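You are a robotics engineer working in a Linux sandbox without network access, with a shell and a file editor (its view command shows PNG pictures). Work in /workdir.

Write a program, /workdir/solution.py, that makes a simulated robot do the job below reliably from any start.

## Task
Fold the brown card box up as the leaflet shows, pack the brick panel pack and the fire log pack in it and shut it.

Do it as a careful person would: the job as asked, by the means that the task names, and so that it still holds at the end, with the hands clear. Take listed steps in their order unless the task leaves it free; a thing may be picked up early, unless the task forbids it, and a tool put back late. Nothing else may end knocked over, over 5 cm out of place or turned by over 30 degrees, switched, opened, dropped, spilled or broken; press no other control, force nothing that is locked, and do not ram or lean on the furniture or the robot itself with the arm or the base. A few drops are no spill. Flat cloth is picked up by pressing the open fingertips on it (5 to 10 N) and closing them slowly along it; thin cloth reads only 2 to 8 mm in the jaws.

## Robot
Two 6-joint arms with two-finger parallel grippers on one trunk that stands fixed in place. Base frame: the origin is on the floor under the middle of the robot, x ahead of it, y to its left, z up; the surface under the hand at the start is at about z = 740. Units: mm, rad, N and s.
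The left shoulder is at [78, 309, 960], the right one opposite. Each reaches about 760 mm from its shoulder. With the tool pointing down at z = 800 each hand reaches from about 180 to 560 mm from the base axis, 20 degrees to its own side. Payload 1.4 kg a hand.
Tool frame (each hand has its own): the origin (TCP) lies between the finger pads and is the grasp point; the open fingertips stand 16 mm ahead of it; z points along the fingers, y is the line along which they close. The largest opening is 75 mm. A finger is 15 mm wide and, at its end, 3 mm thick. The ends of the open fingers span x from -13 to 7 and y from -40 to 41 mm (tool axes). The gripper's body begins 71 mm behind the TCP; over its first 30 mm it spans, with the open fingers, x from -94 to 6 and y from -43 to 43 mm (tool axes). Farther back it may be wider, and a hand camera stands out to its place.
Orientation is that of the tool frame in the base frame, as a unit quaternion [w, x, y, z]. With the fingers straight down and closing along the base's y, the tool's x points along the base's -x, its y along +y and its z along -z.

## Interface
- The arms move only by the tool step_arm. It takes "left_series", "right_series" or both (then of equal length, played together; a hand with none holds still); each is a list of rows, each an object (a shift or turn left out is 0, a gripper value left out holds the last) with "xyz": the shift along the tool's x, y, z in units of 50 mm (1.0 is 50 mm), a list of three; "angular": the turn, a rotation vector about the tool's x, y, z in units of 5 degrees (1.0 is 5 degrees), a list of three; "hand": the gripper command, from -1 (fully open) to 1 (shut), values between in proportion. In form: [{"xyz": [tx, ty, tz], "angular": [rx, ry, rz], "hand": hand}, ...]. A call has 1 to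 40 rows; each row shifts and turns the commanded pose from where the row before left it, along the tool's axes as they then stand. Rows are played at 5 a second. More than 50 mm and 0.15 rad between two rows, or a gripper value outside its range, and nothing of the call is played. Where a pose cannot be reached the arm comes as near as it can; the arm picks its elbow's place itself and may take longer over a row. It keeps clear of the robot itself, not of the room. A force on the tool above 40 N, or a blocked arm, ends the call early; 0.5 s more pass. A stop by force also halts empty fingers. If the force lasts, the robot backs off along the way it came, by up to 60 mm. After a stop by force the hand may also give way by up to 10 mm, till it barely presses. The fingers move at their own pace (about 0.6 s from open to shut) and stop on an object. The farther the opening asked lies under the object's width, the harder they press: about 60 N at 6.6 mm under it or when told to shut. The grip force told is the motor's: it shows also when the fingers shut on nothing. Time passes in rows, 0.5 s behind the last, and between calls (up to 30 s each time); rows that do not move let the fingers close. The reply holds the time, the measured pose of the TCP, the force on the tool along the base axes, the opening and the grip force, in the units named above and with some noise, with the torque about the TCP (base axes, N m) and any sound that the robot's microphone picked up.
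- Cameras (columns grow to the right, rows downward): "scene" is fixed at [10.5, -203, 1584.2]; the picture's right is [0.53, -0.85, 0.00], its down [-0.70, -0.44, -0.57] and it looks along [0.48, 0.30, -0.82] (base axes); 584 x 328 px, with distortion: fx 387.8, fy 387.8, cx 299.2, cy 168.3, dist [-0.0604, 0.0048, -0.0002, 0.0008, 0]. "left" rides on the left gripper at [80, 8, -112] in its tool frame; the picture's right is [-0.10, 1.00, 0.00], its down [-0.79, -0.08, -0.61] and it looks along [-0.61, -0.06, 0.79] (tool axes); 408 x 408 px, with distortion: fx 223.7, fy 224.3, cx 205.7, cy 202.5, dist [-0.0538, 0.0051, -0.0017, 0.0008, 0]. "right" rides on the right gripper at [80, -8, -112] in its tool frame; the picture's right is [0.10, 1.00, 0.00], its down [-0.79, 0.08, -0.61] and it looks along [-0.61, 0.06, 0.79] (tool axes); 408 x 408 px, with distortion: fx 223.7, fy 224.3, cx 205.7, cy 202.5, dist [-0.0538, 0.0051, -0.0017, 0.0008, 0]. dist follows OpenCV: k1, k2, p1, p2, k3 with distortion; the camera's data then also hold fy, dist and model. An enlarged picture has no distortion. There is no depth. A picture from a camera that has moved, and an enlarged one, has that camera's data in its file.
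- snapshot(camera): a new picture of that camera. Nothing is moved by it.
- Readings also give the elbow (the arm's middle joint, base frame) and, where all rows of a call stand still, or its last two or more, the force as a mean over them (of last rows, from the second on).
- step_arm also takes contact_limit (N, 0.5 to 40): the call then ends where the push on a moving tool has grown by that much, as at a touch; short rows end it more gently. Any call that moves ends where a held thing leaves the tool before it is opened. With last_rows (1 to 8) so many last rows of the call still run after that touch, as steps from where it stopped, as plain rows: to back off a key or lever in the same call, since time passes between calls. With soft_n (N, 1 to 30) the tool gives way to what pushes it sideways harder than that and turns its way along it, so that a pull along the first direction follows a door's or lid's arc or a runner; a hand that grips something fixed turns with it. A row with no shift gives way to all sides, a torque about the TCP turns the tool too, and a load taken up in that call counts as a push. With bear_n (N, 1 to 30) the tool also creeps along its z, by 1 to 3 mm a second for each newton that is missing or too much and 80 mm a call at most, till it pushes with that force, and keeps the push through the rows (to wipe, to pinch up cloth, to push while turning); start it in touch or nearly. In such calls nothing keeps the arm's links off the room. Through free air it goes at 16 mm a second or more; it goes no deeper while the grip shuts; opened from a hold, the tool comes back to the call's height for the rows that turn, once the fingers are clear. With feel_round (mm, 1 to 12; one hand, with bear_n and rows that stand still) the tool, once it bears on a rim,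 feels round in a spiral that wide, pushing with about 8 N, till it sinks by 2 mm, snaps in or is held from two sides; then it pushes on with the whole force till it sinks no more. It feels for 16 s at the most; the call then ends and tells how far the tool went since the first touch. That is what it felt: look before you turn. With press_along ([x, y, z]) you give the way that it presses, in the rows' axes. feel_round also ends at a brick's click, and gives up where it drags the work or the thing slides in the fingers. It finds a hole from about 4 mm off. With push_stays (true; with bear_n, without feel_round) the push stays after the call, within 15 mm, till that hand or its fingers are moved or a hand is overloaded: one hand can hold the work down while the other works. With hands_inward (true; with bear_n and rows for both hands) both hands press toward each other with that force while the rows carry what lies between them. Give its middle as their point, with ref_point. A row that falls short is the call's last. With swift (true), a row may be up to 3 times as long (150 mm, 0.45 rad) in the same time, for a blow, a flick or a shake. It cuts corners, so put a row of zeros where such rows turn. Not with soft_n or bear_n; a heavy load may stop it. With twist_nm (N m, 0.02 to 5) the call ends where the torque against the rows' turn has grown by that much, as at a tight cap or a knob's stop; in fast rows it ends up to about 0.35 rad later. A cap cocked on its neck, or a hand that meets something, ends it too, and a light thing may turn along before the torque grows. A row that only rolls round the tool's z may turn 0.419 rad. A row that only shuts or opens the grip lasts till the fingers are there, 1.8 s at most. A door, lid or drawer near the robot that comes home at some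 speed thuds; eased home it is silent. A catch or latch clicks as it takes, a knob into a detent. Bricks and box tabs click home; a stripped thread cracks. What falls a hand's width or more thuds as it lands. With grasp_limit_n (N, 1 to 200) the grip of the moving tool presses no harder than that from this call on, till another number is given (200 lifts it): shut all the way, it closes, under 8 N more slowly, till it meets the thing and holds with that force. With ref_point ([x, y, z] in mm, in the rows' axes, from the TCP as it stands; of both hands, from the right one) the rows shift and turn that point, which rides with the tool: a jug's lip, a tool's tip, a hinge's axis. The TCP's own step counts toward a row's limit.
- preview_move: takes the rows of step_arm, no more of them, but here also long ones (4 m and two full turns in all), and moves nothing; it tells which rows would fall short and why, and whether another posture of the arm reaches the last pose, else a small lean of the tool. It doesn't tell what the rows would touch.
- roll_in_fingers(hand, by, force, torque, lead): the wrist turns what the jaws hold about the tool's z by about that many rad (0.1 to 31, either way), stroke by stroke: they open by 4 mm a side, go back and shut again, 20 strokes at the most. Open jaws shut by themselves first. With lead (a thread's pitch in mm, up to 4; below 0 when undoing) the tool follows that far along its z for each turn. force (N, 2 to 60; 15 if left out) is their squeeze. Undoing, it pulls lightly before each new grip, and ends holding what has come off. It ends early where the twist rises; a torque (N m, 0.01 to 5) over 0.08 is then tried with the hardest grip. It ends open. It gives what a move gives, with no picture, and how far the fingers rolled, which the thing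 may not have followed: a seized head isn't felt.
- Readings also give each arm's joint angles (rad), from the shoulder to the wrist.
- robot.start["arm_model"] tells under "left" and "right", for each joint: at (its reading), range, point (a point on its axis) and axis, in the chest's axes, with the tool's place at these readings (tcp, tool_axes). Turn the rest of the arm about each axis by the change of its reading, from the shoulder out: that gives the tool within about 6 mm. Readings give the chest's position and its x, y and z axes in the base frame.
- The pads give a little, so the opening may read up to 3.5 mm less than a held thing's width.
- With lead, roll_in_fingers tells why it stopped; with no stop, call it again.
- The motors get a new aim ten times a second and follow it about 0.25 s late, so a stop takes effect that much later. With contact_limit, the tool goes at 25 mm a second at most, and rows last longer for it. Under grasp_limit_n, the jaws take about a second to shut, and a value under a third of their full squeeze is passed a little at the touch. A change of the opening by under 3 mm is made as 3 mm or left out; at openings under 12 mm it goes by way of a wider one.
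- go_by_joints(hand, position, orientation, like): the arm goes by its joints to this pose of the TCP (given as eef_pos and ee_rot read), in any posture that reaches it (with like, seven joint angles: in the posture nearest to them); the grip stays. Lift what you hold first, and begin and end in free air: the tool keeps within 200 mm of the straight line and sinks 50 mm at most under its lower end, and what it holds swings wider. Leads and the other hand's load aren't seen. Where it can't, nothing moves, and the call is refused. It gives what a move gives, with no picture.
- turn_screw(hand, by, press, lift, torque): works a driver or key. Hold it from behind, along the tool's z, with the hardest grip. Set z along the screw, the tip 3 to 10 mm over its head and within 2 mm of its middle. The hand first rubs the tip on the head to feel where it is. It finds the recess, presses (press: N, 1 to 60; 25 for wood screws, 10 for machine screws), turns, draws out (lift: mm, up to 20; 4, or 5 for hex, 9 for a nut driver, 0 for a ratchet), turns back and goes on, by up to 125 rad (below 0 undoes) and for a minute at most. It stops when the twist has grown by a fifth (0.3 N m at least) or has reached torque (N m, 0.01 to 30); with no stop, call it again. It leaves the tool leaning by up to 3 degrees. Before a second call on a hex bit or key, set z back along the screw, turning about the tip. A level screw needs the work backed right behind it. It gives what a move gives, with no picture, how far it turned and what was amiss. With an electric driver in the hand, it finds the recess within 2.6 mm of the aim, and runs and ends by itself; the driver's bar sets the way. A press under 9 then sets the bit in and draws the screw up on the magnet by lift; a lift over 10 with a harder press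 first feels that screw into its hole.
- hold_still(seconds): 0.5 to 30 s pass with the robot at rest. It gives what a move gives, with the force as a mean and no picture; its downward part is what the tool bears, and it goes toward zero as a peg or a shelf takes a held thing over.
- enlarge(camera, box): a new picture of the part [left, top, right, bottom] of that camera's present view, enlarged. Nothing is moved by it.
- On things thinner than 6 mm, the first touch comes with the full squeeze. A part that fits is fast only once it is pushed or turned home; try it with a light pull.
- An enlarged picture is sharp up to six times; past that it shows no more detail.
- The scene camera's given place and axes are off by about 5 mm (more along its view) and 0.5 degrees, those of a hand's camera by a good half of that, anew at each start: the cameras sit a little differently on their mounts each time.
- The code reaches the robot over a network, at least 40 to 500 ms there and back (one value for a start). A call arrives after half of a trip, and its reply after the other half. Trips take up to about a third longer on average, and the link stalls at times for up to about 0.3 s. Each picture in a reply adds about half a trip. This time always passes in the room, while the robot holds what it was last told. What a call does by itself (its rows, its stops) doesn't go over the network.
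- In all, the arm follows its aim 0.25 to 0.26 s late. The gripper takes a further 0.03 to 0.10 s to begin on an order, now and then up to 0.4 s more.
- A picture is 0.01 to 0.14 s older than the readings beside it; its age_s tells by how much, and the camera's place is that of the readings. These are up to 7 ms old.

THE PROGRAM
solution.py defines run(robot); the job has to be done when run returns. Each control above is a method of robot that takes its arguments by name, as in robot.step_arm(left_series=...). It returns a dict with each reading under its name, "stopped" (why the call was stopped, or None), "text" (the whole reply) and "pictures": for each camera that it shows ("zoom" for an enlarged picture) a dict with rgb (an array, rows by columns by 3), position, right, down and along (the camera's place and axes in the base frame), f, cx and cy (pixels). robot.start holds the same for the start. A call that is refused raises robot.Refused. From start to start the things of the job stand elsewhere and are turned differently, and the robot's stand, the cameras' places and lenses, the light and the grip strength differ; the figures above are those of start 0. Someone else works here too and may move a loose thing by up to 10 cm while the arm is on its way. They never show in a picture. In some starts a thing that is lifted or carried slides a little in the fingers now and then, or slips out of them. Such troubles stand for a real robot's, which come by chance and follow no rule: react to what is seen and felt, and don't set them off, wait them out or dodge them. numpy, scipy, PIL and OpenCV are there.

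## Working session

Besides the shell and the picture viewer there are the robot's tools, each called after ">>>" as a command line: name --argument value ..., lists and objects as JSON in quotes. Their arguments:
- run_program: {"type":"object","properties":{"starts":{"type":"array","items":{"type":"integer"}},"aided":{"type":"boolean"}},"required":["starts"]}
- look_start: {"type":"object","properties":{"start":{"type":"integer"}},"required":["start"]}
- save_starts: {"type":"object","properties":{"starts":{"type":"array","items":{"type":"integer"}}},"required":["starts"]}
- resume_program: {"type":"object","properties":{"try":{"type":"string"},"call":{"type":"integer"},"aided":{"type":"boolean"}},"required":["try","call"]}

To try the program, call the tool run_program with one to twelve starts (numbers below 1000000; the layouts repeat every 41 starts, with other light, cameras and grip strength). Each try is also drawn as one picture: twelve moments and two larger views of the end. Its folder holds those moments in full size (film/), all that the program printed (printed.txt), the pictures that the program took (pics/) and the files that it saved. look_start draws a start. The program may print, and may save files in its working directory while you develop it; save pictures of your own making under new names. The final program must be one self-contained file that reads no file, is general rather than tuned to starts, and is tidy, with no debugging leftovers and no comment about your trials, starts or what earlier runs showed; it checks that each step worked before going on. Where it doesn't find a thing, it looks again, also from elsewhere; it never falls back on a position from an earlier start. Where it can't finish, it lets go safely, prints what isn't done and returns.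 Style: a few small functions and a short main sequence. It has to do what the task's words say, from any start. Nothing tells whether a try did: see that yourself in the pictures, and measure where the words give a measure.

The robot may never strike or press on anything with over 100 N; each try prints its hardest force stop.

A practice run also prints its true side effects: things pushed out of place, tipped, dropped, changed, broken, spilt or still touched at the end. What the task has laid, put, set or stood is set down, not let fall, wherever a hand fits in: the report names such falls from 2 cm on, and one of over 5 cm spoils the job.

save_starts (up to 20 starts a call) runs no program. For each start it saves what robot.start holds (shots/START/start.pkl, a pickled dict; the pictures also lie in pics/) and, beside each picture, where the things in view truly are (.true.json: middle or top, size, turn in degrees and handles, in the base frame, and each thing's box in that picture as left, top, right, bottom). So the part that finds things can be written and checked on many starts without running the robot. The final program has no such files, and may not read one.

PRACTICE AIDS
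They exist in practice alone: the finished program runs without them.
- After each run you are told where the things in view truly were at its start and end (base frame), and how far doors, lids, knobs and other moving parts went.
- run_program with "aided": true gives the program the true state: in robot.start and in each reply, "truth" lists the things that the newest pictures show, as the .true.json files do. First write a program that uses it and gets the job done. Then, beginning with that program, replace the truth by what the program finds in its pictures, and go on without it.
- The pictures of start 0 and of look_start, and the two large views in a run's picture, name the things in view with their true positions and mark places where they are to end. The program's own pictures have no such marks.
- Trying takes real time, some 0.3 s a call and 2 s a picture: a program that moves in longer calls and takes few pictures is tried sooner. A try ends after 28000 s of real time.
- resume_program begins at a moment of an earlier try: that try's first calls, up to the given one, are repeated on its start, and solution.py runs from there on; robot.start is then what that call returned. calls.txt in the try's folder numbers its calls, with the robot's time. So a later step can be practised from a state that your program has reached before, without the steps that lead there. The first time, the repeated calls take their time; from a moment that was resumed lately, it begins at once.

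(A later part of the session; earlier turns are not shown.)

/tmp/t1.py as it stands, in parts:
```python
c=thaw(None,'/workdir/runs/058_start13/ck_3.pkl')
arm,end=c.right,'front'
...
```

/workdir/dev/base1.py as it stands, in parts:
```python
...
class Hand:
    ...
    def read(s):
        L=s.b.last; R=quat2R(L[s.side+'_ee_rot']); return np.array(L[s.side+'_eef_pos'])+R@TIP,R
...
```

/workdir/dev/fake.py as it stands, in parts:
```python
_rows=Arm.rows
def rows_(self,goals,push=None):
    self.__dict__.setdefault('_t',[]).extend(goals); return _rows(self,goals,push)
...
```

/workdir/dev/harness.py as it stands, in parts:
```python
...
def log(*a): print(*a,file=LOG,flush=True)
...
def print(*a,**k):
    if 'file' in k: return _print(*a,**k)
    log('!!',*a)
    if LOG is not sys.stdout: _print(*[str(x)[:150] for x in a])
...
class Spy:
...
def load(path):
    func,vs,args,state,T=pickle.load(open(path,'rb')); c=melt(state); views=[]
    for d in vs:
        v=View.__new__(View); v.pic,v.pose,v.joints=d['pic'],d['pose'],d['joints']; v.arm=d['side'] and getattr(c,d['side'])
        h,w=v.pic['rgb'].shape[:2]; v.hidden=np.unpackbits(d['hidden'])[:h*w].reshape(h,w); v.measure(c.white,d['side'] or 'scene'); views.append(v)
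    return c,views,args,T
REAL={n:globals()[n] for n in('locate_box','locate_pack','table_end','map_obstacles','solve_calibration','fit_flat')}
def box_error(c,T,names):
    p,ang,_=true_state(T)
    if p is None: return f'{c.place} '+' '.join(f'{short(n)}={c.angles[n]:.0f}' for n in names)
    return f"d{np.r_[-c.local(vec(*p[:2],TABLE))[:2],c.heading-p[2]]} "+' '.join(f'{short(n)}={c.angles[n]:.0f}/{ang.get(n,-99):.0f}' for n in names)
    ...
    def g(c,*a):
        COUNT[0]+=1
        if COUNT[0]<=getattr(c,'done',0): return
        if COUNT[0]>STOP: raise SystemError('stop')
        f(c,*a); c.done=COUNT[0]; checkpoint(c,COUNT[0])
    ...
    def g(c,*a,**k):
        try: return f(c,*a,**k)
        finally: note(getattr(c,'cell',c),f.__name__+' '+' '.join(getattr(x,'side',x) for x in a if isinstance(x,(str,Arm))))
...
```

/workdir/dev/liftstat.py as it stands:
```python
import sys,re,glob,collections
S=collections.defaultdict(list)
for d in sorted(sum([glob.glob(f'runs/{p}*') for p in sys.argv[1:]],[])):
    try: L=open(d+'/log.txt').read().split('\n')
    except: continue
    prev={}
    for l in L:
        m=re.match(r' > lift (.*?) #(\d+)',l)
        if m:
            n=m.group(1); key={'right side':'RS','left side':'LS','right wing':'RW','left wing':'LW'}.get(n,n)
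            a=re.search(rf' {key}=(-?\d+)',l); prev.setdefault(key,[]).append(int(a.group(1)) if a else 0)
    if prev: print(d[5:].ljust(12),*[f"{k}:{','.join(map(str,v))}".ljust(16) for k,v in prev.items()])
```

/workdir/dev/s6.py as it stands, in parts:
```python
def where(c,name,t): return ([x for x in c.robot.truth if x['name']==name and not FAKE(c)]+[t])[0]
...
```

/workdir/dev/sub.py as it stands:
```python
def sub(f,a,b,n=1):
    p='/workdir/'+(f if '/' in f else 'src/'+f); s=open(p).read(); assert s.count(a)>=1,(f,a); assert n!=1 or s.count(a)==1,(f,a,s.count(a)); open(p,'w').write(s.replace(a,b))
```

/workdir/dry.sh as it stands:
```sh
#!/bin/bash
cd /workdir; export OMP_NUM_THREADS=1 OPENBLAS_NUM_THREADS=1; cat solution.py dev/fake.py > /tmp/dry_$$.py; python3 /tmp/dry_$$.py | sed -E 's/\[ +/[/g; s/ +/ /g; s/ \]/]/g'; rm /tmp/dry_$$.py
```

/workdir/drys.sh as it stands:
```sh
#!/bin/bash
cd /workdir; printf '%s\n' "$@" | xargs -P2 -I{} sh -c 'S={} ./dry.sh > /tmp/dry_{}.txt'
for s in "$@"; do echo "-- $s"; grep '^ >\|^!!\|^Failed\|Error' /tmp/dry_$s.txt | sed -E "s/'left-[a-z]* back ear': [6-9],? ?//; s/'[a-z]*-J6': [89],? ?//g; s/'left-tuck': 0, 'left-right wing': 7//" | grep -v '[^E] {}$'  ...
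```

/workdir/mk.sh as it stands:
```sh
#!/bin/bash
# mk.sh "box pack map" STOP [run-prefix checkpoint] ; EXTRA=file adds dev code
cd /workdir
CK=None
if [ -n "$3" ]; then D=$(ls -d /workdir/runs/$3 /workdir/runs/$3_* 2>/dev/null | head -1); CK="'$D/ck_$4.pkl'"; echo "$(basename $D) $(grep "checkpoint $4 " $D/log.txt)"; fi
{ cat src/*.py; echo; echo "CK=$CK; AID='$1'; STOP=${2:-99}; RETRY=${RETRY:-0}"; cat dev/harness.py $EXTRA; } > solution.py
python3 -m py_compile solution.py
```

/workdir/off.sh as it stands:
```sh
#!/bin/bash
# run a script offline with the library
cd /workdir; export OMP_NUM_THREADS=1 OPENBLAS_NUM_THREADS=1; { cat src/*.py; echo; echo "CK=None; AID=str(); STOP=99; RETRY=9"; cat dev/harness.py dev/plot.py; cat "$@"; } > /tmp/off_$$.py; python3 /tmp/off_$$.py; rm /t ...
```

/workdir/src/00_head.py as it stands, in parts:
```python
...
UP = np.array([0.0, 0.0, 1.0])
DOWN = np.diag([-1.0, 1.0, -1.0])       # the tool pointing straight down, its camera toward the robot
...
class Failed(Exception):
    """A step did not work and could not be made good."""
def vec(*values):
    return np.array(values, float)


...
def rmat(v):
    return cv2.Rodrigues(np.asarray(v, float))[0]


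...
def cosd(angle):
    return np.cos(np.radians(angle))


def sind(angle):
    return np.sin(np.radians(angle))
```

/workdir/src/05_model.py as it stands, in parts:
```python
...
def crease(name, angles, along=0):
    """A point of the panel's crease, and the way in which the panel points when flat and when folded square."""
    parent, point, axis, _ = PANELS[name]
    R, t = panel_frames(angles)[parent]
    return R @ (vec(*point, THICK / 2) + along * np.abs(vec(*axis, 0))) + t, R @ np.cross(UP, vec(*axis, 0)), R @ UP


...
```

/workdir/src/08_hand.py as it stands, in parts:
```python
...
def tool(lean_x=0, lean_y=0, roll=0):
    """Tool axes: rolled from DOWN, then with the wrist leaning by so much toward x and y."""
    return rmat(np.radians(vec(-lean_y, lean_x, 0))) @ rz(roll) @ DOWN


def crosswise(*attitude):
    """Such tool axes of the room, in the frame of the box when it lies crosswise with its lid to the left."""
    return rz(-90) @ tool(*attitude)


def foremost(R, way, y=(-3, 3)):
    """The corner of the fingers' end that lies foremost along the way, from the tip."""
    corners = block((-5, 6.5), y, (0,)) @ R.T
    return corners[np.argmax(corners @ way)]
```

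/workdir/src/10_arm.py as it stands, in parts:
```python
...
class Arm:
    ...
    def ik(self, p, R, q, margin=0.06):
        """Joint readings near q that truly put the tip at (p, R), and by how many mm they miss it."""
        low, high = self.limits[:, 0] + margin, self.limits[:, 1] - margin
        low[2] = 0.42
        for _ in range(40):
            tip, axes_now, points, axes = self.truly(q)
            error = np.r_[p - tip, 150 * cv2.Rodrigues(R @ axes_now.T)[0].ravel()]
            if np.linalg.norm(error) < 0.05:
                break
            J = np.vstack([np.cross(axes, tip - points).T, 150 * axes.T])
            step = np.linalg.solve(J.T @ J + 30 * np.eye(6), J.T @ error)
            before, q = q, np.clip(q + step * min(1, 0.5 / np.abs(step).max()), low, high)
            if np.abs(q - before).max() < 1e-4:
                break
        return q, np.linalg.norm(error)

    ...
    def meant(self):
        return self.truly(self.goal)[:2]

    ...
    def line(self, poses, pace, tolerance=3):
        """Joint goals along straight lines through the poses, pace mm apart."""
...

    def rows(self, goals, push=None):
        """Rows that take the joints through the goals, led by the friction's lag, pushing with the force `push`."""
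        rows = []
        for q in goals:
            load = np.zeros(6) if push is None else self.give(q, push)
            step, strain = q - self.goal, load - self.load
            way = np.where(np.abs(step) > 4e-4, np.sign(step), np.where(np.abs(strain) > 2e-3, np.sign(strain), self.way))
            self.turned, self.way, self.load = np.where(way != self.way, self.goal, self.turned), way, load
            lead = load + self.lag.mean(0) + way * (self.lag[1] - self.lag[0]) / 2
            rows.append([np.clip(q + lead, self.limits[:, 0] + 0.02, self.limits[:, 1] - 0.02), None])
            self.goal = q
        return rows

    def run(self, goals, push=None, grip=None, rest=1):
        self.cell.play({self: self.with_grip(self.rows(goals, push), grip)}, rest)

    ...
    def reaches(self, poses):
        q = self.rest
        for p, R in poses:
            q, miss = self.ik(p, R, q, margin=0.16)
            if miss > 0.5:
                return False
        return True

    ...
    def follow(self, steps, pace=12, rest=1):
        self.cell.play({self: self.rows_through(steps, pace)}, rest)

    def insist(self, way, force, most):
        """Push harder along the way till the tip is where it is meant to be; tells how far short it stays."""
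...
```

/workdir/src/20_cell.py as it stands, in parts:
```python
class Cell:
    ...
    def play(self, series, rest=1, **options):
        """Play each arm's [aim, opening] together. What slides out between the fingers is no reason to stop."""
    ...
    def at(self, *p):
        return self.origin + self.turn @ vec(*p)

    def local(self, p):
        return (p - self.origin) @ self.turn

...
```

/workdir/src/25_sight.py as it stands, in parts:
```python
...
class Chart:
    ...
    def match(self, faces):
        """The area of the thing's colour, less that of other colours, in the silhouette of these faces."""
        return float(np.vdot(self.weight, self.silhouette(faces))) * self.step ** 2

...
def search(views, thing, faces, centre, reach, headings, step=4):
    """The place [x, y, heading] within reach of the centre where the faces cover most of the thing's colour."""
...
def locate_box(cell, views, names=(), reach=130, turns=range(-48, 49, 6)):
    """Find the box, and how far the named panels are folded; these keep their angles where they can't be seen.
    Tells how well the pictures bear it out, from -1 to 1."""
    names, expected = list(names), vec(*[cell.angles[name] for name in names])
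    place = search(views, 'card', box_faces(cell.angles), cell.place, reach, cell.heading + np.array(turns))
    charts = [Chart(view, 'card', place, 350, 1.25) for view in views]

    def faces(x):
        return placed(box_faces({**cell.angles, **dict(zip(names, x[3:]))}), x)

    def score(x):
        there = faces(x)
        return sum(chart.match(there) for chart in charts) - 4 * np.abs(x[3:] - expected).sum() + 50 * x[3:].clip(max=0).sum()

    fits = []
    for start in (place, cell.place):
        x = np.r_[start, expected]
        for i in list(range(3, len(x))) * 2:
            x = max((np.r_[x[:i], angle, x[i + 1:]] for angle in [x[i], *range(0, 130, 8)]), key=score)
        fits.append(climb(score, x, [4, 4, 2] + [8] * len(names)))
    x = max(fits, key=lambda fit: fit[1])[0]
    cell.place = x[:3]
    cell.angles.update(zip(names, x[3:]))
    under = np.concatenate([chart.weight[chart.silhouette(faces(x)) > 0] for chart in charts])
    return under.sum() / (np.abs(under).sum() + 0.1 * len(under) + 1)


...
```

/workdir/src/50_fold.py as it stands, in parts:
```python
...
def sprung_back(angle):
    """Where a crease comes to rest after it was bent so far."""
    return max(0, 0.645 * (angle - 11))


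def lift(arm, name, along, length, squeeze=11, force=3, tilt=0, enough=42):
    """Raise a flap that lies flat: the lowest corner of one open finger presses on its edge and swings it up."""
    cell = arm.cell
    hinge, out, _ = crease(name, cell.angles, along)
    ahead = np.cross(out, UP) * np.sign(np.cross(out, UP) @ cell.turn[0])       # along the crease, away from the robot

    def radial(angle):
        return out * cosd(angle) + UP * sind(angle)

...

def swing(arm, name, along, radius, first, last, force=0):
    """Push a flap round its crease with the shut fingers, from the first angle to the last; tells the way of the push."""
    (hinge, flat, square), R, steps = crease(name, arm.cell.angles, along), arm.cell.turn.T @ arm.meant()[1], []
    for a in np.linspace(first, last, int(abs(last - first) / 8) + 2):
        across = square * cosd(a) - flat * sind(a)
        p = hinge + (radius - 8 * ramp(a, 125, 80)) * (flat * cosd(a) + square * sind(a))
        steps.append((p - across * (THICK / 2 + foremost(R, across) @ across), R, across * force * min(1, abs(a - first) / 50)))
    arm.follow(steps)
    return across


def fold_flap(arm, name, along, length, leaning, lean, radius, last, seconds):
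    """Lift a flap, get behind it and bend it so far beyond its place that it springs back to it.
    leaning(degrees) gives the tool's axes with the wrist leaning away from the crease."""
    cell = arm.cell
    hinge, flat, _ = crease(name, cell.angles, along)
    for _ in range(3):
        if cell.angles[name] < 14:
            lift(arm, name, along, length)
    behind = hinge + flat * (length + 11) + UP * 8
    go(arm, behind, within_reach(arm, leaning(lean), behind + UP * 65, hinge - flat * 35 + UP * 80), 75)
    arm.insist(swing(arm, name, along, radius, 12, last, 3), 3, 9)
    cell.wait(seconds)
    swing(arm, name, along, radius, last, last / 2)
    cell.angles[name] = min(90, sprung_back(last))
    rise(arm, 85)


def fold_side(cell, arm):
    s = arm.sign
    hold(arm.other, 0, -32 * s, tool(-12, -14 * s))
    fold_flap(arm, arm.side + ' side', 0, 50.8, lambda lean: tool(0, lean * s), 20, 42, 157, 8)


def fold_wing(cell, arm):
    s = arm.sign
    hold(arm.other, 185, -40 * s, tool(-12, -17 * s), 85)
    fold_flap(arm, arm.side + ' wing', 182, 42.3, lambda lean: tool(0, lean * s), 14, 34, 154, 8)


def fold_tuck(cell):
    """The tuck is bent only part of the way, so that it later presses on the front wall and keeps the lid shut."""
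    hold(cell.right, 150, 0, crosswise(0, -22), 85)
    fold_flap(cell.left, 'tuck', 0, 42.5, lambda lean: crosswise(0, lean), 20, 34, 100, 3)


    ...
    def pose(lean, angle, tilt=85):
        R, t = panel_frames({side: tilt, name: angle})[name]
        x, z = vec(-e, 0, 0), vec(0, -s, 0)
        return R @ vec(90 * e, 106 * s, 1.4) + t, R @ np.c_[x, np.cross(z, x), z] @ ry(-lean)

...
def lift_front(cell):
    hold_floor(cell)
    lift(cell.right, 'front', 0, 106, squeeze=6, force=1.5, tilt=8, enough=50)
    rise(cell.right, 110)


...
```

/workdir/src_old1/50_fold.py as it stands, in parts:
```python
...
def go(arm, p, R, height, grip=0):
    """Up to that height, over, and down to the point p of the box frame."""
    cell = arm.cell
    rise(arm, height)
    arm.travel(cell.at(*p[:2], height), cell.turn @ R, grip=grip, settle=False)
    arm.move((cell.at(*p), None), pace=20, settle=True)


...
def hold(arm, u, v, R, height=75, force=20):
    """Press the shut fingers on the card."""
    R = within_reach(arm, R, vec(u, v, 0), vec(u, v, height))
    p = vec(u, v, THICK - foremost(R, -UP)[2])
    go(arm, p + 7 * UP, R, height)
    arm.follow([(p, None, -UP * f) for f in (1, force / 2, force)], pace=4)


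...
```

```bash
cd /workdir && python3 dev/liftstat.py 083 2>&1 | cut -c1-200 | tail -12; python3 dev/liftstat.py 090 2>&1 | cut -c1-200 | tail -8; grep -h "lift<lift_front" runs/090_start2/moves.txt runs/090_start1/moves.txt | sed -E 's/ (L|R)(BE|FE|S)=-?[0-9]+//g' | cut -c1-150
```

```text
083_start11  RS:0,23          LS:29            front:1,21       RW:42            LW:20            tuck:21         
083_start12  RS:0,31          LS:26            front:20         RW:2,39          LW:12            tuck:21         
083_start14  RS:0,18          LS:23            front:22         RW:0,0,0,2,47    LW:22            tuck:22         
083_start15  RS:22            LS:25            front:18         RW:17            LW:47            tuck:42         
083_start16  RS:0,20          LS:18            front:14         RW:4,41          LW:26            tuck:27         
083_start4   RS:0,17          LS:26            front:7          RW:4,56          LW:46            tuck:28         
090_start1   RS:9,38,53       LS:0,3,26        front:20         RW:0,0,0,0,0,0  
090_start18  RS:19            LS:0,17          front:20         RW:23            LW:23            tuck:24         
090_start19  RS:8             LS:7,33          front:23         RW:0,0,23        LW:9,43          tuck:7,35       
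090_start2   RS:5,36          LS:0,0,2,26      front:18         RW:24            LW:26            tuck:27         
090_start3   RS:9,34          LS:17            front:11         RW:9,48          LW:24            tuck:25         
090_start6   RS:20            LS:4,38          front:22         RW:45            LW:8,44          tuck:25         
#521 1056s go<lift<lift_front R[-159.9 -6.6 8.5] e[-1.4 2.2 -1.6] w40.3 box(373,-123;90) 
#523 1060s lift<lift_front<attempt R[-158.9 -7.8 5.1] e[-0.4 1. 0.] w40.1 box(373,-123;90) 
#524 1062s lift<lift_front<attempt R[-150.8 -7.9 5.2] e[0.7 0.9 0.1] w40.6 box(373,-123;90) 
#525 1063s lift<lift_front<attempt R[-151.4 -7.5 5.] e[0.1 1.3 -0.1] w40.1 box(373,-123;90) 
#526 1064s lift<lift_front<attempt R[-150.1 -7.9 5.1] e[1.4 1. -0.] w40.6 box(373,-123;90) 
#527 1066s lift<lift_front<attempt R[-146.5 -8.9 31.1] e[2.6 -0.1 4.] w40.7 box(373,-123;90) front=9 inner=5 top=6 
#528 1067s lift<lift_front<attempt R[-137.3 -9.1 54.9] e[3.3 -0.2 2.9] w40.7 box(373,-123;90) front=18 inner=10 top=11 
#529 1068s lift<lift_front<attempt R[-122.7 -9.2 74.7] e[3.9 -0.4 1.3] w40.6 box(373,-123;90) front=30 inner=11 top=12 
#530 1070s lift<lift_front<attempt R[-99.9 -9.2 89.7] e[8.5 -0.4 -0.6] w40.5 box(373,-123;90) front=47 inner=10 top=11 
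#531 1071s lift<lift_front<attempt R[-117.8 -11.6 103.9] e[0.1 -2.4 2.2] w40.3 box(373,-123;90) front=18 
#479 942s go<lift<lift_front R[-159.9 -4.3 8.6] e[-1.3 4.7 -1.5] w40.2 box(336,24;90) 
#484 949s lift<lift_front<attempt R[-159.9 -7.7 4.2] e[-1.3 1.3 -0.9] w39.8 box(336,24;90) 
#485 951s lift<lift_front<attempt R[-151.2 -9.5 5.] e[0.4 -0.5 0.9] w40.2 box(336,24;90) 
#486 952s lift<lift_front<attempt R[-150.8 -8.4 4.4] e[0.8 0.6 0.2] w39.8 box(336,24;90) 
#487 954s lift<lift_front<attempt R[-149.1 -10.7 5.9] e[2.5 -1.7 1.7] w40.6 box(336,24;90) 
#488 955s lift<lift_front<attempt R[-147. -11.9 29.6] e[2.2 -2.9 3.4] w40.6 box(336,24;90) front=7 inner=5 top=6 
#489 956s lift<lift_front<attempt R[-137.9 -11.3 52.1] e[3.9 -2.3 3.3] w40.6 box(336,24;90) front=13 inner=12 top=13 
#490 957s lift<lift_front<attempt R[-120.1 -13.2 72.] e[9. -4.2 2.6] w40.2 box(336,24;90) front=27 inner=13 top=17 
#491 958s lift<lift_front<attempt R[-94.6 -15.3 90.5] e[15.3 -6.3 2.1] w40.2 box(336,24;90) front=49 inner=10 top=14 
#492 960s lift<lift_front<attempt R[-112.1 -17. 103.6] e[0.5 -1.7 1.1] w40.2 box(336,24;90) front=20 top=4 
```

```bash
cd /workdir && for r in 090_start6 083_start4 090_start2 083_start11; do echo == $r; grep -E "(insist|swing)<fold_flap<fold_side|^#[0-9]+ [0-9]+s fold_flap<fold_side" runs/$r/moves.txt | cut -c1-130; done
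```

```text
== 090_start6
#284 580s swing<fold_flap<fold_side R[0.2 -46. 27.8] e[0.2 -7.5 8.6] w0.0 box(378,-6;3) RBE=-9 RFE=-9 RS=140 
#285 582s insist<fold_flap<fold_side R[-0.5 -43.5 23.2] e[-0.5 -5.1 4.] w0.0 box(378,-6;3) RBE=-28 RFE=-28 RS=147 
#286 584s insist<fold_flap<fold_side R[-0.8 -42.4 23.] e[-0.8 -4. 3.7] w0.0 box(378,-6;3) RBE=-31 RFE=-31 RS=148 
#288 596s swing<fold_flap<fold_side R[-0. -86.4 33.] e[-0. 1.2 -0.9] w0.0 box(378,-6;3) RBE=-38 RFE=-38 RS=94 
#316 656s swing<fold_flap<fold_side L[-0.2 39. 14.6] e[-0.2 0.5 -4.6] w0.0 box(379,-8;2) LS=4 RBE=-38 RFE=-38 RS=94 
#318 668s swing<fold_flap<fold_side L[1.1 86.3 35.3] e[1.1 -1.2 1.4] w0.0 box(379,-8;2) LS=4 RBE=-38 RFE=-38 RS=94 
#343 722s swing<fold_flap<fold_side L[2.5 48.8 25.1] e[2.5 10.4 5.8] w0.0 box(379,-8;1) LBE=-7 LFE=-7 LS=139 RBE=-38 RFE=-38 RS=94
#344 723s insist<fold_flap<fold_side L[1.9 47.5 22.1] e[1.9 9. 2.9] w0.0 box(379,-8;1) LBE=-17 LFE=-17 LS=143 RBE=-38 RFE=-38 RS=9
#345 725s insist<fold_flap<fold_side L[2.4 46.5 21.7] e[2.4 8. 2.4] w0.0 box(379,-8;1) LBE=-24 LFE=-24 LS=145 RBE=-38 RFE=-38 RS=9
#347 737s swing<fold_flap<fold_side L[0.7 87.8 33.8] e[0.7 0.3 -0.] w0.0 box(379,-9;1) LBE=-15 LFE=-15 LS=88 RBE=-38 RFE=-38 RS=94
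== 083_start4
#285 543s swing<fold_flap<fold_side R[-3.6 -48.9 22.7] e[-3.6 -10.4 3.5] w0.0 box(379,18;-1) RBE=-5 RFE=-5 RS=137 
#286 544s insist<fold_flap<fold_side R[-3.3 -48.2 20.8] e[-3.3 -9.7 1.5] w0.0 box(379,18;-1) RBE=-11 RFE=-11 RS=140 
#287 546s insist<fold_flap<fold_side R[-3.5 -46.9 20.2] e[-3.5 -8.5 0.9] w0.0 box(379,19;-1) RBE=-17 RFE=-17 RS=142 
#289 558s swing<fold_flap<fold_side R[3.9 -86.8 35.1] e[3.9 0.7 1.2] w0.0 box(379,19;0) RBE=-11 RFE=-11 RS=86 
#324 619s swing<fold_flap<fold_side L[-1.7 48.8 26.5] e[-1.7 10.3 7.2] w0.0 box(379,18;-1) LBE=-9 LFE=-9 LS=140 RBE=-11 RFE=-11 RS
#325 620s insist<fold_flap<fold_side L[-2.6 46.7 23.4] e[-2.6 8.3 4.2] w0.0 box(379,18;-1) LBE=-21 LFE=-22 LS=145 RBE=-11 RFE=-11 
#326 622s insist<fold_flap<fold_side L[-2.9 45.9 21.9] e[-2.9 7.5 2.7] w0.0 box(379,18;-1) LBE=-28 LFE=-28 LS=147 RBE=-11 RFE=-11 
#328 634s swing<fold_flap<fold_side L[0.6 87.5 34.4] e[0.6 -0.1 0.5] w0.0 box(379,18;-1) LBE=-35 LFE=-35 LS=93 RBE=-11 RFE=-11 RS=
== 090_start2
#271 502s swing<fold_flap<fold_side R[-3.5 -50.7 23.8] e[-3.5 -12.3 4.6] w0.0 box(397,-7;5) RBE=-5 RFE=-5 RS=138 
#272 503s insist<fold_flap<fold_side R[-4.6 -49.9 21.2] e[-4.6 -11.5 2.] w0.0 box(397,-7;5) RBE=-14 RFE=-14 RS=142 
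#273 504s insist<fold_flap<fold_side R[-4.7 -49. 20.4] e[-4.7 -10.5 1.2] w0.0 box(397,-7;5) RBE=-18 RFE=-18 RS=143 
#275 517s swing<fold_flap<fold_side R[-0.3 -87.5 34.9] e[-0.3 0. 1.] w0.0 box(397,-7;6) RBE=-12 RFE=-12 RS=86 
#329 615s swing<fold_flap<fold_side L[-1.5 38.3 15.] e[-1.5 -0.2 -4.3] w0.0 box(400,-15;3) LS=2 RBE=-12 RFE=-12 RS=86 
#331 627s swing<fold_flap<fold_side L[1.4 86.2 34.4] e[1.4 -1.4 0.6] w0.0 box(400,-15;3) LS=2 RBE=-12 RFE=-12 RS=86 
#365 690s swing<fold_flap<fold_side L[-1.8 47.7 26.1] e[-1.8 9.3 6.9] w0.0 box(401,-19;2) LBE=-6 LFE=-6 LS=138 RBE=-12 RFE=-12 RS=
#366 691s insist<fold_flap<fold_side L[-2.7 46. 23.3] e[-2.7 7.6 4.1] w0.0 box(401,-19;2) LBE=-17 LFE=-17 LS=143 RBE=-12 RFE=-12 R
#367 692s insist<fold_flap<fold_side L[-2.3 45.7 21.8] e[-2.3 7.3 2.6] w0.0 box(401,-19;2) LBE=-22 LFE=-22 LS=144 RBE=-12 RFE=-12 
#369 704s swing<fold_flap<fold_side L[0.3 87. 35.3] e[0.3 -0.6 1.5] w0.0 box(401,-19;2) LBE=-14 LFE=-14 LS=87 RBE=-12 RFE=-12 RS=8
== 083_start11
#273 462s swing<fold_flap<fold_side R[-1.5 -42.6 26.5] e[-1.5 -4.1 7.3] w0.0 box(389,6;-3) RBE=-6 RFE=-6 RS=138 
#274 463s insist<fold_flap<fold_side R[-2.3 -42. 23.3] e[-2.3 -3.6 4.1] w0.0 box(389,6;-3) RBE=-16 RFE=-16 RS=142 
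#275 465s insist<fold_flap<fold_side R[-2.5 -41.1 22.2] e[-2.5 -2.7 2.9] w0.0 box(389,6;-3) RBE=-21 RFE=-22 RS=144 
#277 476s swing<fold_flap<fold_side R[0.6 -87.6 32.8] e[0.6 -0.1 -1.1] w0.0 box(389,6;-3) RBE=-14 RFE=-14 RS=87 
#306 528s swing<fold_flap<fold_side L[-1.4 46.6 24.2] e[-1.4 8.1 5.] w0.0 box(389,6;-3) LBE=-5 LFE=-5 LS=137 RBE=-14 RFE=-14 RS=87
#307 529s insist<fold_flap<fold_side L[-2. 45.6 22.1] e[-2. 7.2 2.8] w0.0 box(389,6;-3) LBE=-13 LFE=-13 LS=141 RBE=-14 RFE=-14 RS=
#308 530s insist<fold_flap<fold_side L[-2. 44.3 21.] e[-2. 5.9 1.7] w0.0 box(389,6;-3) LBE=-19 LFE=-19 LS=144 RBE=-14 RFE=-14 RS=8
#310 542s swing<fold_flap<fold_side L[-1.1 86.5 33.] e[-1. -1.1 -0.9] w0.0 box(389,6;-3) LBE=-13 LFE=-13 LS=87 RBE=-14 RFE=-14 RS=
```

```bash
cd /workdir && cat > dev/sides.py <<'E'
import sys,re,glob
for d in sorted(sum([glob.glob(f'runs/{p}*') for p in sys.argv[1:]],[])):
    out=[]
    for l in open(d+'/moves.txt'):
        if re.search(r'(insist|swing)<fold_flap<fold_side',l):
            s=re.search(r' ([LR])\[',l).group(1); g=lambda k:(re.findall(rf' {k}=(-?\d+)',l)+['0'])[0]
            e=list(map(float,re.search(r' e\[([^\]]*)\]',l).group(1).split()))
            out.append(f"{s if 'swing' in l and (not out or out[-1].endswith('|')) else ''}{g(s+'S')}/{g(s+'BE')}"+('' if 'insist' in l else f"({abs(e[1])*.4+e[2]*.9:.0f})" if not out or out[-1].endswith('|') else ' |'))
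    done='DONE' in open(d+'/log.txt').read()
    print(d[5:].ljust(12),'ok' if done else '--',' '.join(out))
E
python3 dev/sides.py 070 071 072 073 074 083 090
```

```text
070_start3   -- 
071_start6   -- 
072_start6   -- 
073_start10  ok R136/-3(5) 139/-8 142/-14 142/-16 142/-17 86/-9 | L137/-4(5) 141/-12 143/-18 144/-21 87/-12 |
073_start17  ok R137/-4(6) 142/-14 143/-19 86/-11 | L138/-5(6) 142/-14 144/-20 87/-13 |
073_start4   -- 
073_start5   ok R136/-3(6) 139/-9 142/-15 85/-8 | L136/-3(4) 138/-7 140/-12 142/-16 85/-8 |
073_start7   ok R137/-4(5) 140/-11 142/-16 143/-19 86/-12 | L136/-3(4) 139/-8 141/-13 142/-16 86/-9 |
073_start9   ok R137/-4(6) 140/-10 142/-16 143/-18 86/-12 | L137/-4(6) 141/-12 143/-18 86/-12 |
074_start0   ok R138/-5(5) 140/-11 142/-16 144/-20 86/-12 | L136/-2(4) 138/-6 140/-10 84/-1 |
074_start11  -- R134/0(1) 135/-2 136/-3 81/-1 | L136/-3(4) 139/-8 140/-12 142/-15 85/-7 |
074_start12  -- 
074_start13  ok R136/-3(5) 140/-10 141/-14 142/-16 86/-9 | L136/-3(6) 140/-10 142/-16 143/-18 86/-11 |
074_start4   -- R137/-4(5) 140/-11 142/-17 143/-19 86/-11 | L137/-4(6) 140/-11 143/-18 144/-21 87/-12 |
074_start8   ok R136/-2(5) 138/-7 140/-11 142/-14 85/-6 | L137/-4(6) 141/-12 142/-17 86/-11 |
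083_start11  ok R138/-6(8) 142/-16 144/-21 87/-14 | L137/-5(8) 141/-13 144/-19 87/-13 |
083_start12  ok R138/-5(7) 140/-12 143/-17 144/-22 87/-13 | L139/-8(9) 143/-18 145/-24 88/-15 |
083_start14  ok R138/-6(9) 143/-16 145/-22 87/-14 | L139/-8(10) 144/-19 146/-26 89/-20 |
083_start15  ok R140/-9(9) 144/-19 146/-26 89/-23 | L139/-7(9) 143/-17 145/-23 88/-15 |
083_start16  ok R138/-5(8) 141/-13 143/-18 144/-22 87/-13 | L139/-7(10) 144/-19 146/-26 88/-16 |
083_start4   ok R137/-5(7) 140/-11 142/-17 86/-11 | L140/-9(11) 145/-21 147/-28 93/-35 |
090_start1   -- R9/0(-3) 9/0 | R138/-6(10) 142/-15 144/-22 87/-14 | L139/-8(10) 144/-19 87/-14 |
090_start18  ok R138/-6(10) 143/-17 145/-24 88/-15 | L139/-7(9) 143/-18 146/-25 88/-17 |
090_start19  ok R136/-3(8) 139/-9 142/-15 86/-9 | L138/-5(9) 142/-16 144/-20 87/-13 |
090_start2   ok R138/-5(9) 142/-14 143/-18 86/-12 | L2/0(-4) 2/0 | L138/-6(10) 143/-17 144/-22 87/-14 |
090_start3   ok R138/-5(8) 140/-11 143/-18 86/-12 | L138/-6(7) 142/-14 144/-20 87/-13 |
090_start6   ok R140/-9(11) 147/-28 148/-31 94/-38 | L4/0(-4) 4/0 | L139/-7(9) 143/-17 145/-24 88/-15 |
```

```bash
cd /workdir && cp -r src /tmp/src_090 && python3 - <<'E'
exec(open('dev/sub.py').read())
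s=open('src/50_fold.py').read()
a=s.index('def lift(arm'); b=s.index('def swing(')
new='''def touch_edge(arm, hinge, out, length, squeeze, tilt):
    """Press the lowest corner of one open finger on a flap's edge, down at the table; tells where the tip is then."""
    cell = arm.cell
    ahead = np.cross(out, UP) * np.sign(np.cross(out, UP) @ cell.turn[0])       # along the crease, away from the robot
    ends = [cell.at(*hinge + (length * cosd(a) - 20) * out + length * sind(a) * UP + 16 * ahead) for a in (0, 60)]
    for tilt in range(tilt, 30, 2):
        R = rmat(np.radians(np.cross(UP, 7 * out - tilt * ahead))) @ cell.turn.T @ DOWN
        R = rmat(np.cross(ahead, out) * np.radians(min(tilt, 8))) @ R
        if arm.reaches([(p, cell.turn @ R) for p in ends]):
            break
    edge = vec(*hinge[:2], 0.4) + out * length - foremost(R, -UP, (20 * np.sign(R[:, 1] @ out),))
    go(arm, edge + 7 * out + 5 * UP, R, 85, grip=40)
    arm.follow([(edge + 7 * out, None, -UP * down) for down in (1, 5)], pace=3, rest=2)
    edge[2] = cell.local(arm.pose()[0])[2]
    for inward in (4, 2 + squeeze / 2, squeeze):
        arm.follow([(edge, None, -inward * (out + 0.8 * UP))], pace=2, rest=2)
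    return edge


def lift(arm, name, along, length, squeeze, force, enough, tilt=0):
    """Swing a flap up by its edge, with more and more force, till it has risen by that angle.
    Up to 25 degrees the joints' friction is led steadily one way, since a jerk would tear the finger off."""
    cell, (hinge, out, _) = arm.cell, crease(name, arm.cell.angles, along)
    edge, R, angle = touch_edge(arm, hinge, out, length, squeeze, tilt), arm.meant()[1], 0

    def radial(angle):
        return out * cosd(angle) + UP * sind(angle)

    def joints(angle):
        return arm.ik(cell.at(*edge + length * (radial(angle) - out)), R, arm.goal)[0]

    way = np.sign(joints(12) - joints(0) + 0.004 * np.sign(arm.load))
    cell.play({arm: [arm.rows([arm.goal], cell.turn @ (-squeeze * out - down * UP), way)[0]
                     for down in np.linspace(0.7 * squeeze, 1, 5)]})
    for _ in range(16):
        push = cell.turn @ (force * radial(angle + 90) - squeeze * radial(angle))
        cell.play({arm: arm.rows([joints(angle + 8)], push, way if enough < 25 else None)})
        p = cell.local(arm.pose()[0]) - edge
        reached = np.degrees(np.arcsin(np.clip((p[2] - 4) / length, 0, 1)))     # the arm's links give 4 mm
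        if -p @ out > length * (1.1 - cosd(reached)) + 20:
            raise Failed(f'the finger slipped off the {name}')
        force, angle = force + 0.6 * (reached < angle + 4), max(angle, reached)
        if angle > enough:
            break
    cell.angles[name] = max(cell.angles[name], sprung_back(angle))
    arm.goal = arm.joints()
    arm.run(arm.line([(arm.meant()[0] + cell.turn @ (18 * out + 12 * UP), None)], 12, tolerance=np.inf))


'''
s=s[:a]+new+s[b:]
open('src/50_fold.py','w').write(s)
f='src/50_fold.py'
sub(f,"""    for _ in range(3):
        if cell.angles[name] < 14:
            lift(arm, name, along, length)
""","""    if cell.angles[name] < 14:
        lift(arm, name, along, length, squeeze=13, force=0.5, enough=19)     # this sets the crease a little,
        lift(arm, name, along, length, squeeze=9, force=2.5, enough=40)      # so that the finger now gets under the edge
""")
sub(f,"lean, radius, last, seconds):","lean, radius, last, most, seconds):")
sub(f,"arm.insist(swing(arm, name, along, radius, 12, last, 3), 3, 9)","arm.insist(swing(arm, name, along, radius, 12, last, 3), 3, most)")
sub(f,"hold(arm.other, 0, -32 * s, tool(-12, -14 * s))","hold(arm.other, 0, -32 * s, tool(-12, -17 * s), force=25)")
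sub(f,"20, 42, 157, 8)","20, 42, 157, 5.2, 8)")
sub(f,"tool(-12, -17 * s), 85)\n    fold_flap","tool(-12, -20 * s), 85, 25)\n    fold_flap")
sub(f,"14, 34, 154, 8)","14, 34, 154, 9, 8)")
sub(f,"crosswise(0, -22), 85)","crosswise(0, -22), 85, 25)")
sub(f,"20, 34, 100, 3)","20, 34, 100, 9, 3)")
sub(f,"squeeze=6, force=1.5, tilt=8, enough=50)","squeeze=6, force=1.5, enough=48, tilt=8)")
f='src/10_arm.py'
sub(f,'''    def rows(self, goals, push=None):
        """Rows that take the joints through the goals, led by the friction's lag, pushing with the force `push`."""''',
'''    def rows(self, goals, push=None, fixed_way=None):
        """Rows that take the joints through the goals, led by the friction's lag, pushing with the force `push`."""''')
sub(f,"""self.way))
            self.turned,""","""self.way))
            way = way if fixed_way is None else fixed_way
            self.turned,""")
sub(f,"""            step = np.linalg.solve(J.T @ J + 30 * np.eye(6), J.T @ error)
""","""            step = np.linalg.solve(J.T @ J + 30 * np.eye(6), J.T @ error)
            if (stuck := np.where(step < 0, q <= low, q >= high)).any():
                J = J * ~stuck
                step = np.linalg.solve(J.T @ J + 30 * np.eye(6), J.T @ error)
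""")
f='src/25_sight.py'
sub(f,"""    names, expected = list(names), vec(*[cell.angles[name] for name in names])
""","""    names, expected = list(names), vec(*[cell.angles[name] for name in names])
    least = vec(*[-40 if 'ear' in name else 0 for name in names])
""")
sub(f,"        return sum(chart.match(there) for chart in charts) - 4 * np.abs(x[3:] - expected).sum() + 50 * x[3:].clip(max=0).sum()",
"        unlikely = 4 * np.abs(x[3:] - expected).sum() + 50 * (least - x[3:]).clip(min=0).sum()\n        return sum(chart.match(there) for chart in charts) - unlikely")
sub(f,"[x[i], *range(0, 130, 8)]","[x[i], *np.arange(least[i - 3], 130, 8)]")
E
cat > /tmp/e.py <<'E'
import glob
for f in sorted(glob.glob('runs/090_start6/v*_box.pkl'))+sorted(glob.glob('runs/083_start4/v*_box.pkl'))+sorted(glob.glob('runs/090_start19/v*_box.pkl')):
    func,vs,args,state,T=pickle.load(open(f,'rb'))
    if not any('ear' in n for n in args[0]): continue
    c,views,(names,kw),T=load(f); exp=[round(c.angles[n]) for n in names]; r=REAL['locate_box'](c,views,names,**kw); log(f[5:-8],f'{r:.2f}',exp,box_error(c,T,names))
E
./off.sh /tmp/e.py
```

```text
090_start6/v020 0.85 [86] d[4.1 4.  0.7] LBE=86/86
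090_start6/v021 0.88 [80] d[3.7 5.  0.7] RBE=77/80
090_start6/v022 0.89 [0] d[4.2 5.  0.7] RFE=-40/-39
090_start6/v023 0.89 [43] d[4.2 5.5 0.7] RFE=-40/-39
090_start6/v024 0.89 [47] d[4.2 4.5 1. ] RFE=-40/-39
090_start6/v025 0.89 [47] d[4.2 4.5 1. ] RFE=-40/-39
090_start6/v026 0.89 [47] d[4.2 4.5 1. ] RFE=-40/-39
090_start6/v027 0.89 [47] d[4.6 3.5 1. ] RFE=-40/-39
090_start6/v028 0.90 [90] d[3.6 4.  0.7] LFE=90/89
090_start6/v033 0.86 [77] d[3.1 3.9 1. ] RBE=81/80
090_start6/v034 0.86 [88] d[4.  4.5 0.5] RBE=95/94
090_start6/v035 0.86 [88] d[4.  4.5 0.5] LBE=92/96
083_start4/v023 0.87 [77] d[ 5.  -1.7 -0.9] LBE=70/76
083_start4/v024 0.87 [86] d[ 5.5 -2.7 -0.6] RBE=91/86
083_start4/v025 0.88 [90] d[ 3.5 -2.8 -0.6] RFE=90/89
083_start4/v026 0.89 [90] d[ 5.  -3.2 -0.1] LFE=90/89
083_start4/v031 0.89 [91] d[ 4.5 -3.   0. ] RBE=89/86
083_start4/v032 0.89 [88] d[ 5.  -2.5  0. ] RBE=98/95
083_start4/v033 0.89 [88] d[ 5.5 -3.5  0. ] LBE=94/97
090_start19/v023 0.89 [77] d[3.6 3.7 0.2] LBE=73/77
090_start19/v024 0.88 [86] d[2.1 2.7 0.2] RBE=87/86
090_start19/v025 0.89 [90] d[2.6 5.2 0.2] RFE=90/89
090_start19/v026 0.90 [90] d[3.1 4.2 0.2] LFE=90/89
090_start19/v031 0.89 [87] d[2.  3.5 0.5] RBE=79/76
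090_start19/v032 0.90 [88] d[3.  3.5 0.5] RBE=99/98
090_start19/v033 0.90 [88] d[4.  3.5 0.5] LBE=94/97
```

```bash
cd /workdir && ./mk.sh "box pack map" 99; time ./drys.sh 0 9 13 1 6 | grep -v ": 9}" | cut -c1-200 | tail -30
```

```text
-- 0
 > calibrate {'hands': 23} (array([383.7, 62.5, 835.]), ['run', 'rise', 'post', 'away', 'looks_at_blank'])
TypeError: rows_() takes from 2 to 3 positional arguments but 4 were given
-- 9
 > calibrate {'hands': 21} (array([380.9, 96.1, 810.]), ['run', 'travel', 'looks_at_blank', 'calibrate', 'g'])
TypeError: rows_() takes from 2 to 3 positional arguments but 4 were given
-- 13
TypeError: rows_() takes from 2 to 3 positional arguments but 4 were given
-- 1
TypeError: rows_() takes from 2 to 3 positional arguments but 4 were given
-- 6
TypeError: rows_() takes from 2 to 3 positional arguments but 4 were given
real	1m2.231s
user	1m47.760s
sys	0m0.663s
```

```bash
cd /workdir && grep -n "rows_" dev/*.py dry.sh | head; sed -i 's/def rows_(s,goals,push=None)/def rows_(s,goals,push=None,way=None)/; s/def rows_(self,goals,push=None)/def rows_(self,goals,push=None,way=None)/' dev/*.py; grep -n "def rows_" -A4 dev/*.py | cut -c1-220
```

```text
dev/fake.py:2:def rows_(self,goals,push=None):
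dev/fake.py:4:Arm.rows=rows_; Arm.trace=property(lambda s:s.__dict__.setdefault('_t',[])); Arm.learn=lambda s:None
dev/fake_old.py:2:def rows_(self,goals,push=None):
dev/fake_old.py:4:Arm.rows=rows_; Arm.trace=property(lambda s:s.__dict__.setdefault('_t',[])); Arm.learn=lambda s:None
dev/x1.py:8:            cell.play({arm: arm.rows_through([astride(turn, depth, 4, force)], 4)}, rest=3, grasp_limit_n=16)
dev/x1.py:12:        cell.play({arm: arm.rows_through([(*astride(lean, depth, 0, force)[:3], 0)], 4)}, rest=3, grasp_limit_n=10)
dev/fake.py:2:def rows_(self,goals,push=None,way=None):
dev/fake.py-3-    self.__dict__.setdefault('_t',[]).extend(goals); return _rows(self,goals,push)
dev/fake.py-4-Arm.rows=rows_; Arm.trace=property(lambda s:s.__dict__.setdefault('_t',[])); Arm.learn=lambda s:None
dev/fake.py-5-class Fake:
dev/fake.py-6-    class Refused(Exception): pass
--
dev/fake_old.py:2:def rows_(self,goals,push=None,way=None):
dev/fake_old.py-3-    self.__dict__.setdefault('_t',[]).extend(goals); return _rows(self,goals,push)
dev/fake_old.py-4-Arm.rows=rows_; Arm.trace=property(lambda s:s.__dict__.setdefault('_t',[])); Arm.learn=lambda s:None
dev/fake_old.py-5-class Fake:
dev/fake_old.py-6-    class Refused(Exception): pass
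```

```bash
cd /workdir && sed -i 's/return _rows(self,goals,push)/return _rows(self,goals,push,way)/' dev/fake.py; ./mk.sh "box pack map" 99; time ./drys.sh 0 9 13 1 6 | grep -v ": 9}" | cut -c1-200 | tail -40
```

```text
-- 0
 > calibrate {'hands': 23} (array([383.7, 62.5, 835.]), ['run', 'rise', 'post', 'away', 'looks_at_blank'])
 > lift left side {'right-right side': 6}
 > fold_side left {'right-right side': 6}
-- 9
 > calibrate {'hands': 21} (array([380.9, 96.1, 810.]), ['run', 'travel', 'looks_at_blank', 'calibrate', 'g'])
 > lift left side {'right-right side': 6}
 > fold_side left {'right-right side': 6}
-- 13
 > lift left side {'right-right side': 6}
 > fold_side left {'right-right side': 6}
-- 1
 > lift left side {'right-right side': 6}
 > fold_side left {'right-right side': 6}
-- 6
 > lift left side {'right-right side': 6}
 > fold_side left {'right-right side': 6}
real	2m18.612s
user	3m51.486s
sys	0m0.733s
```

```bash
cd /workdir && RETRY=12 ./mk.sh "" 99
```

```text
(no output)
```

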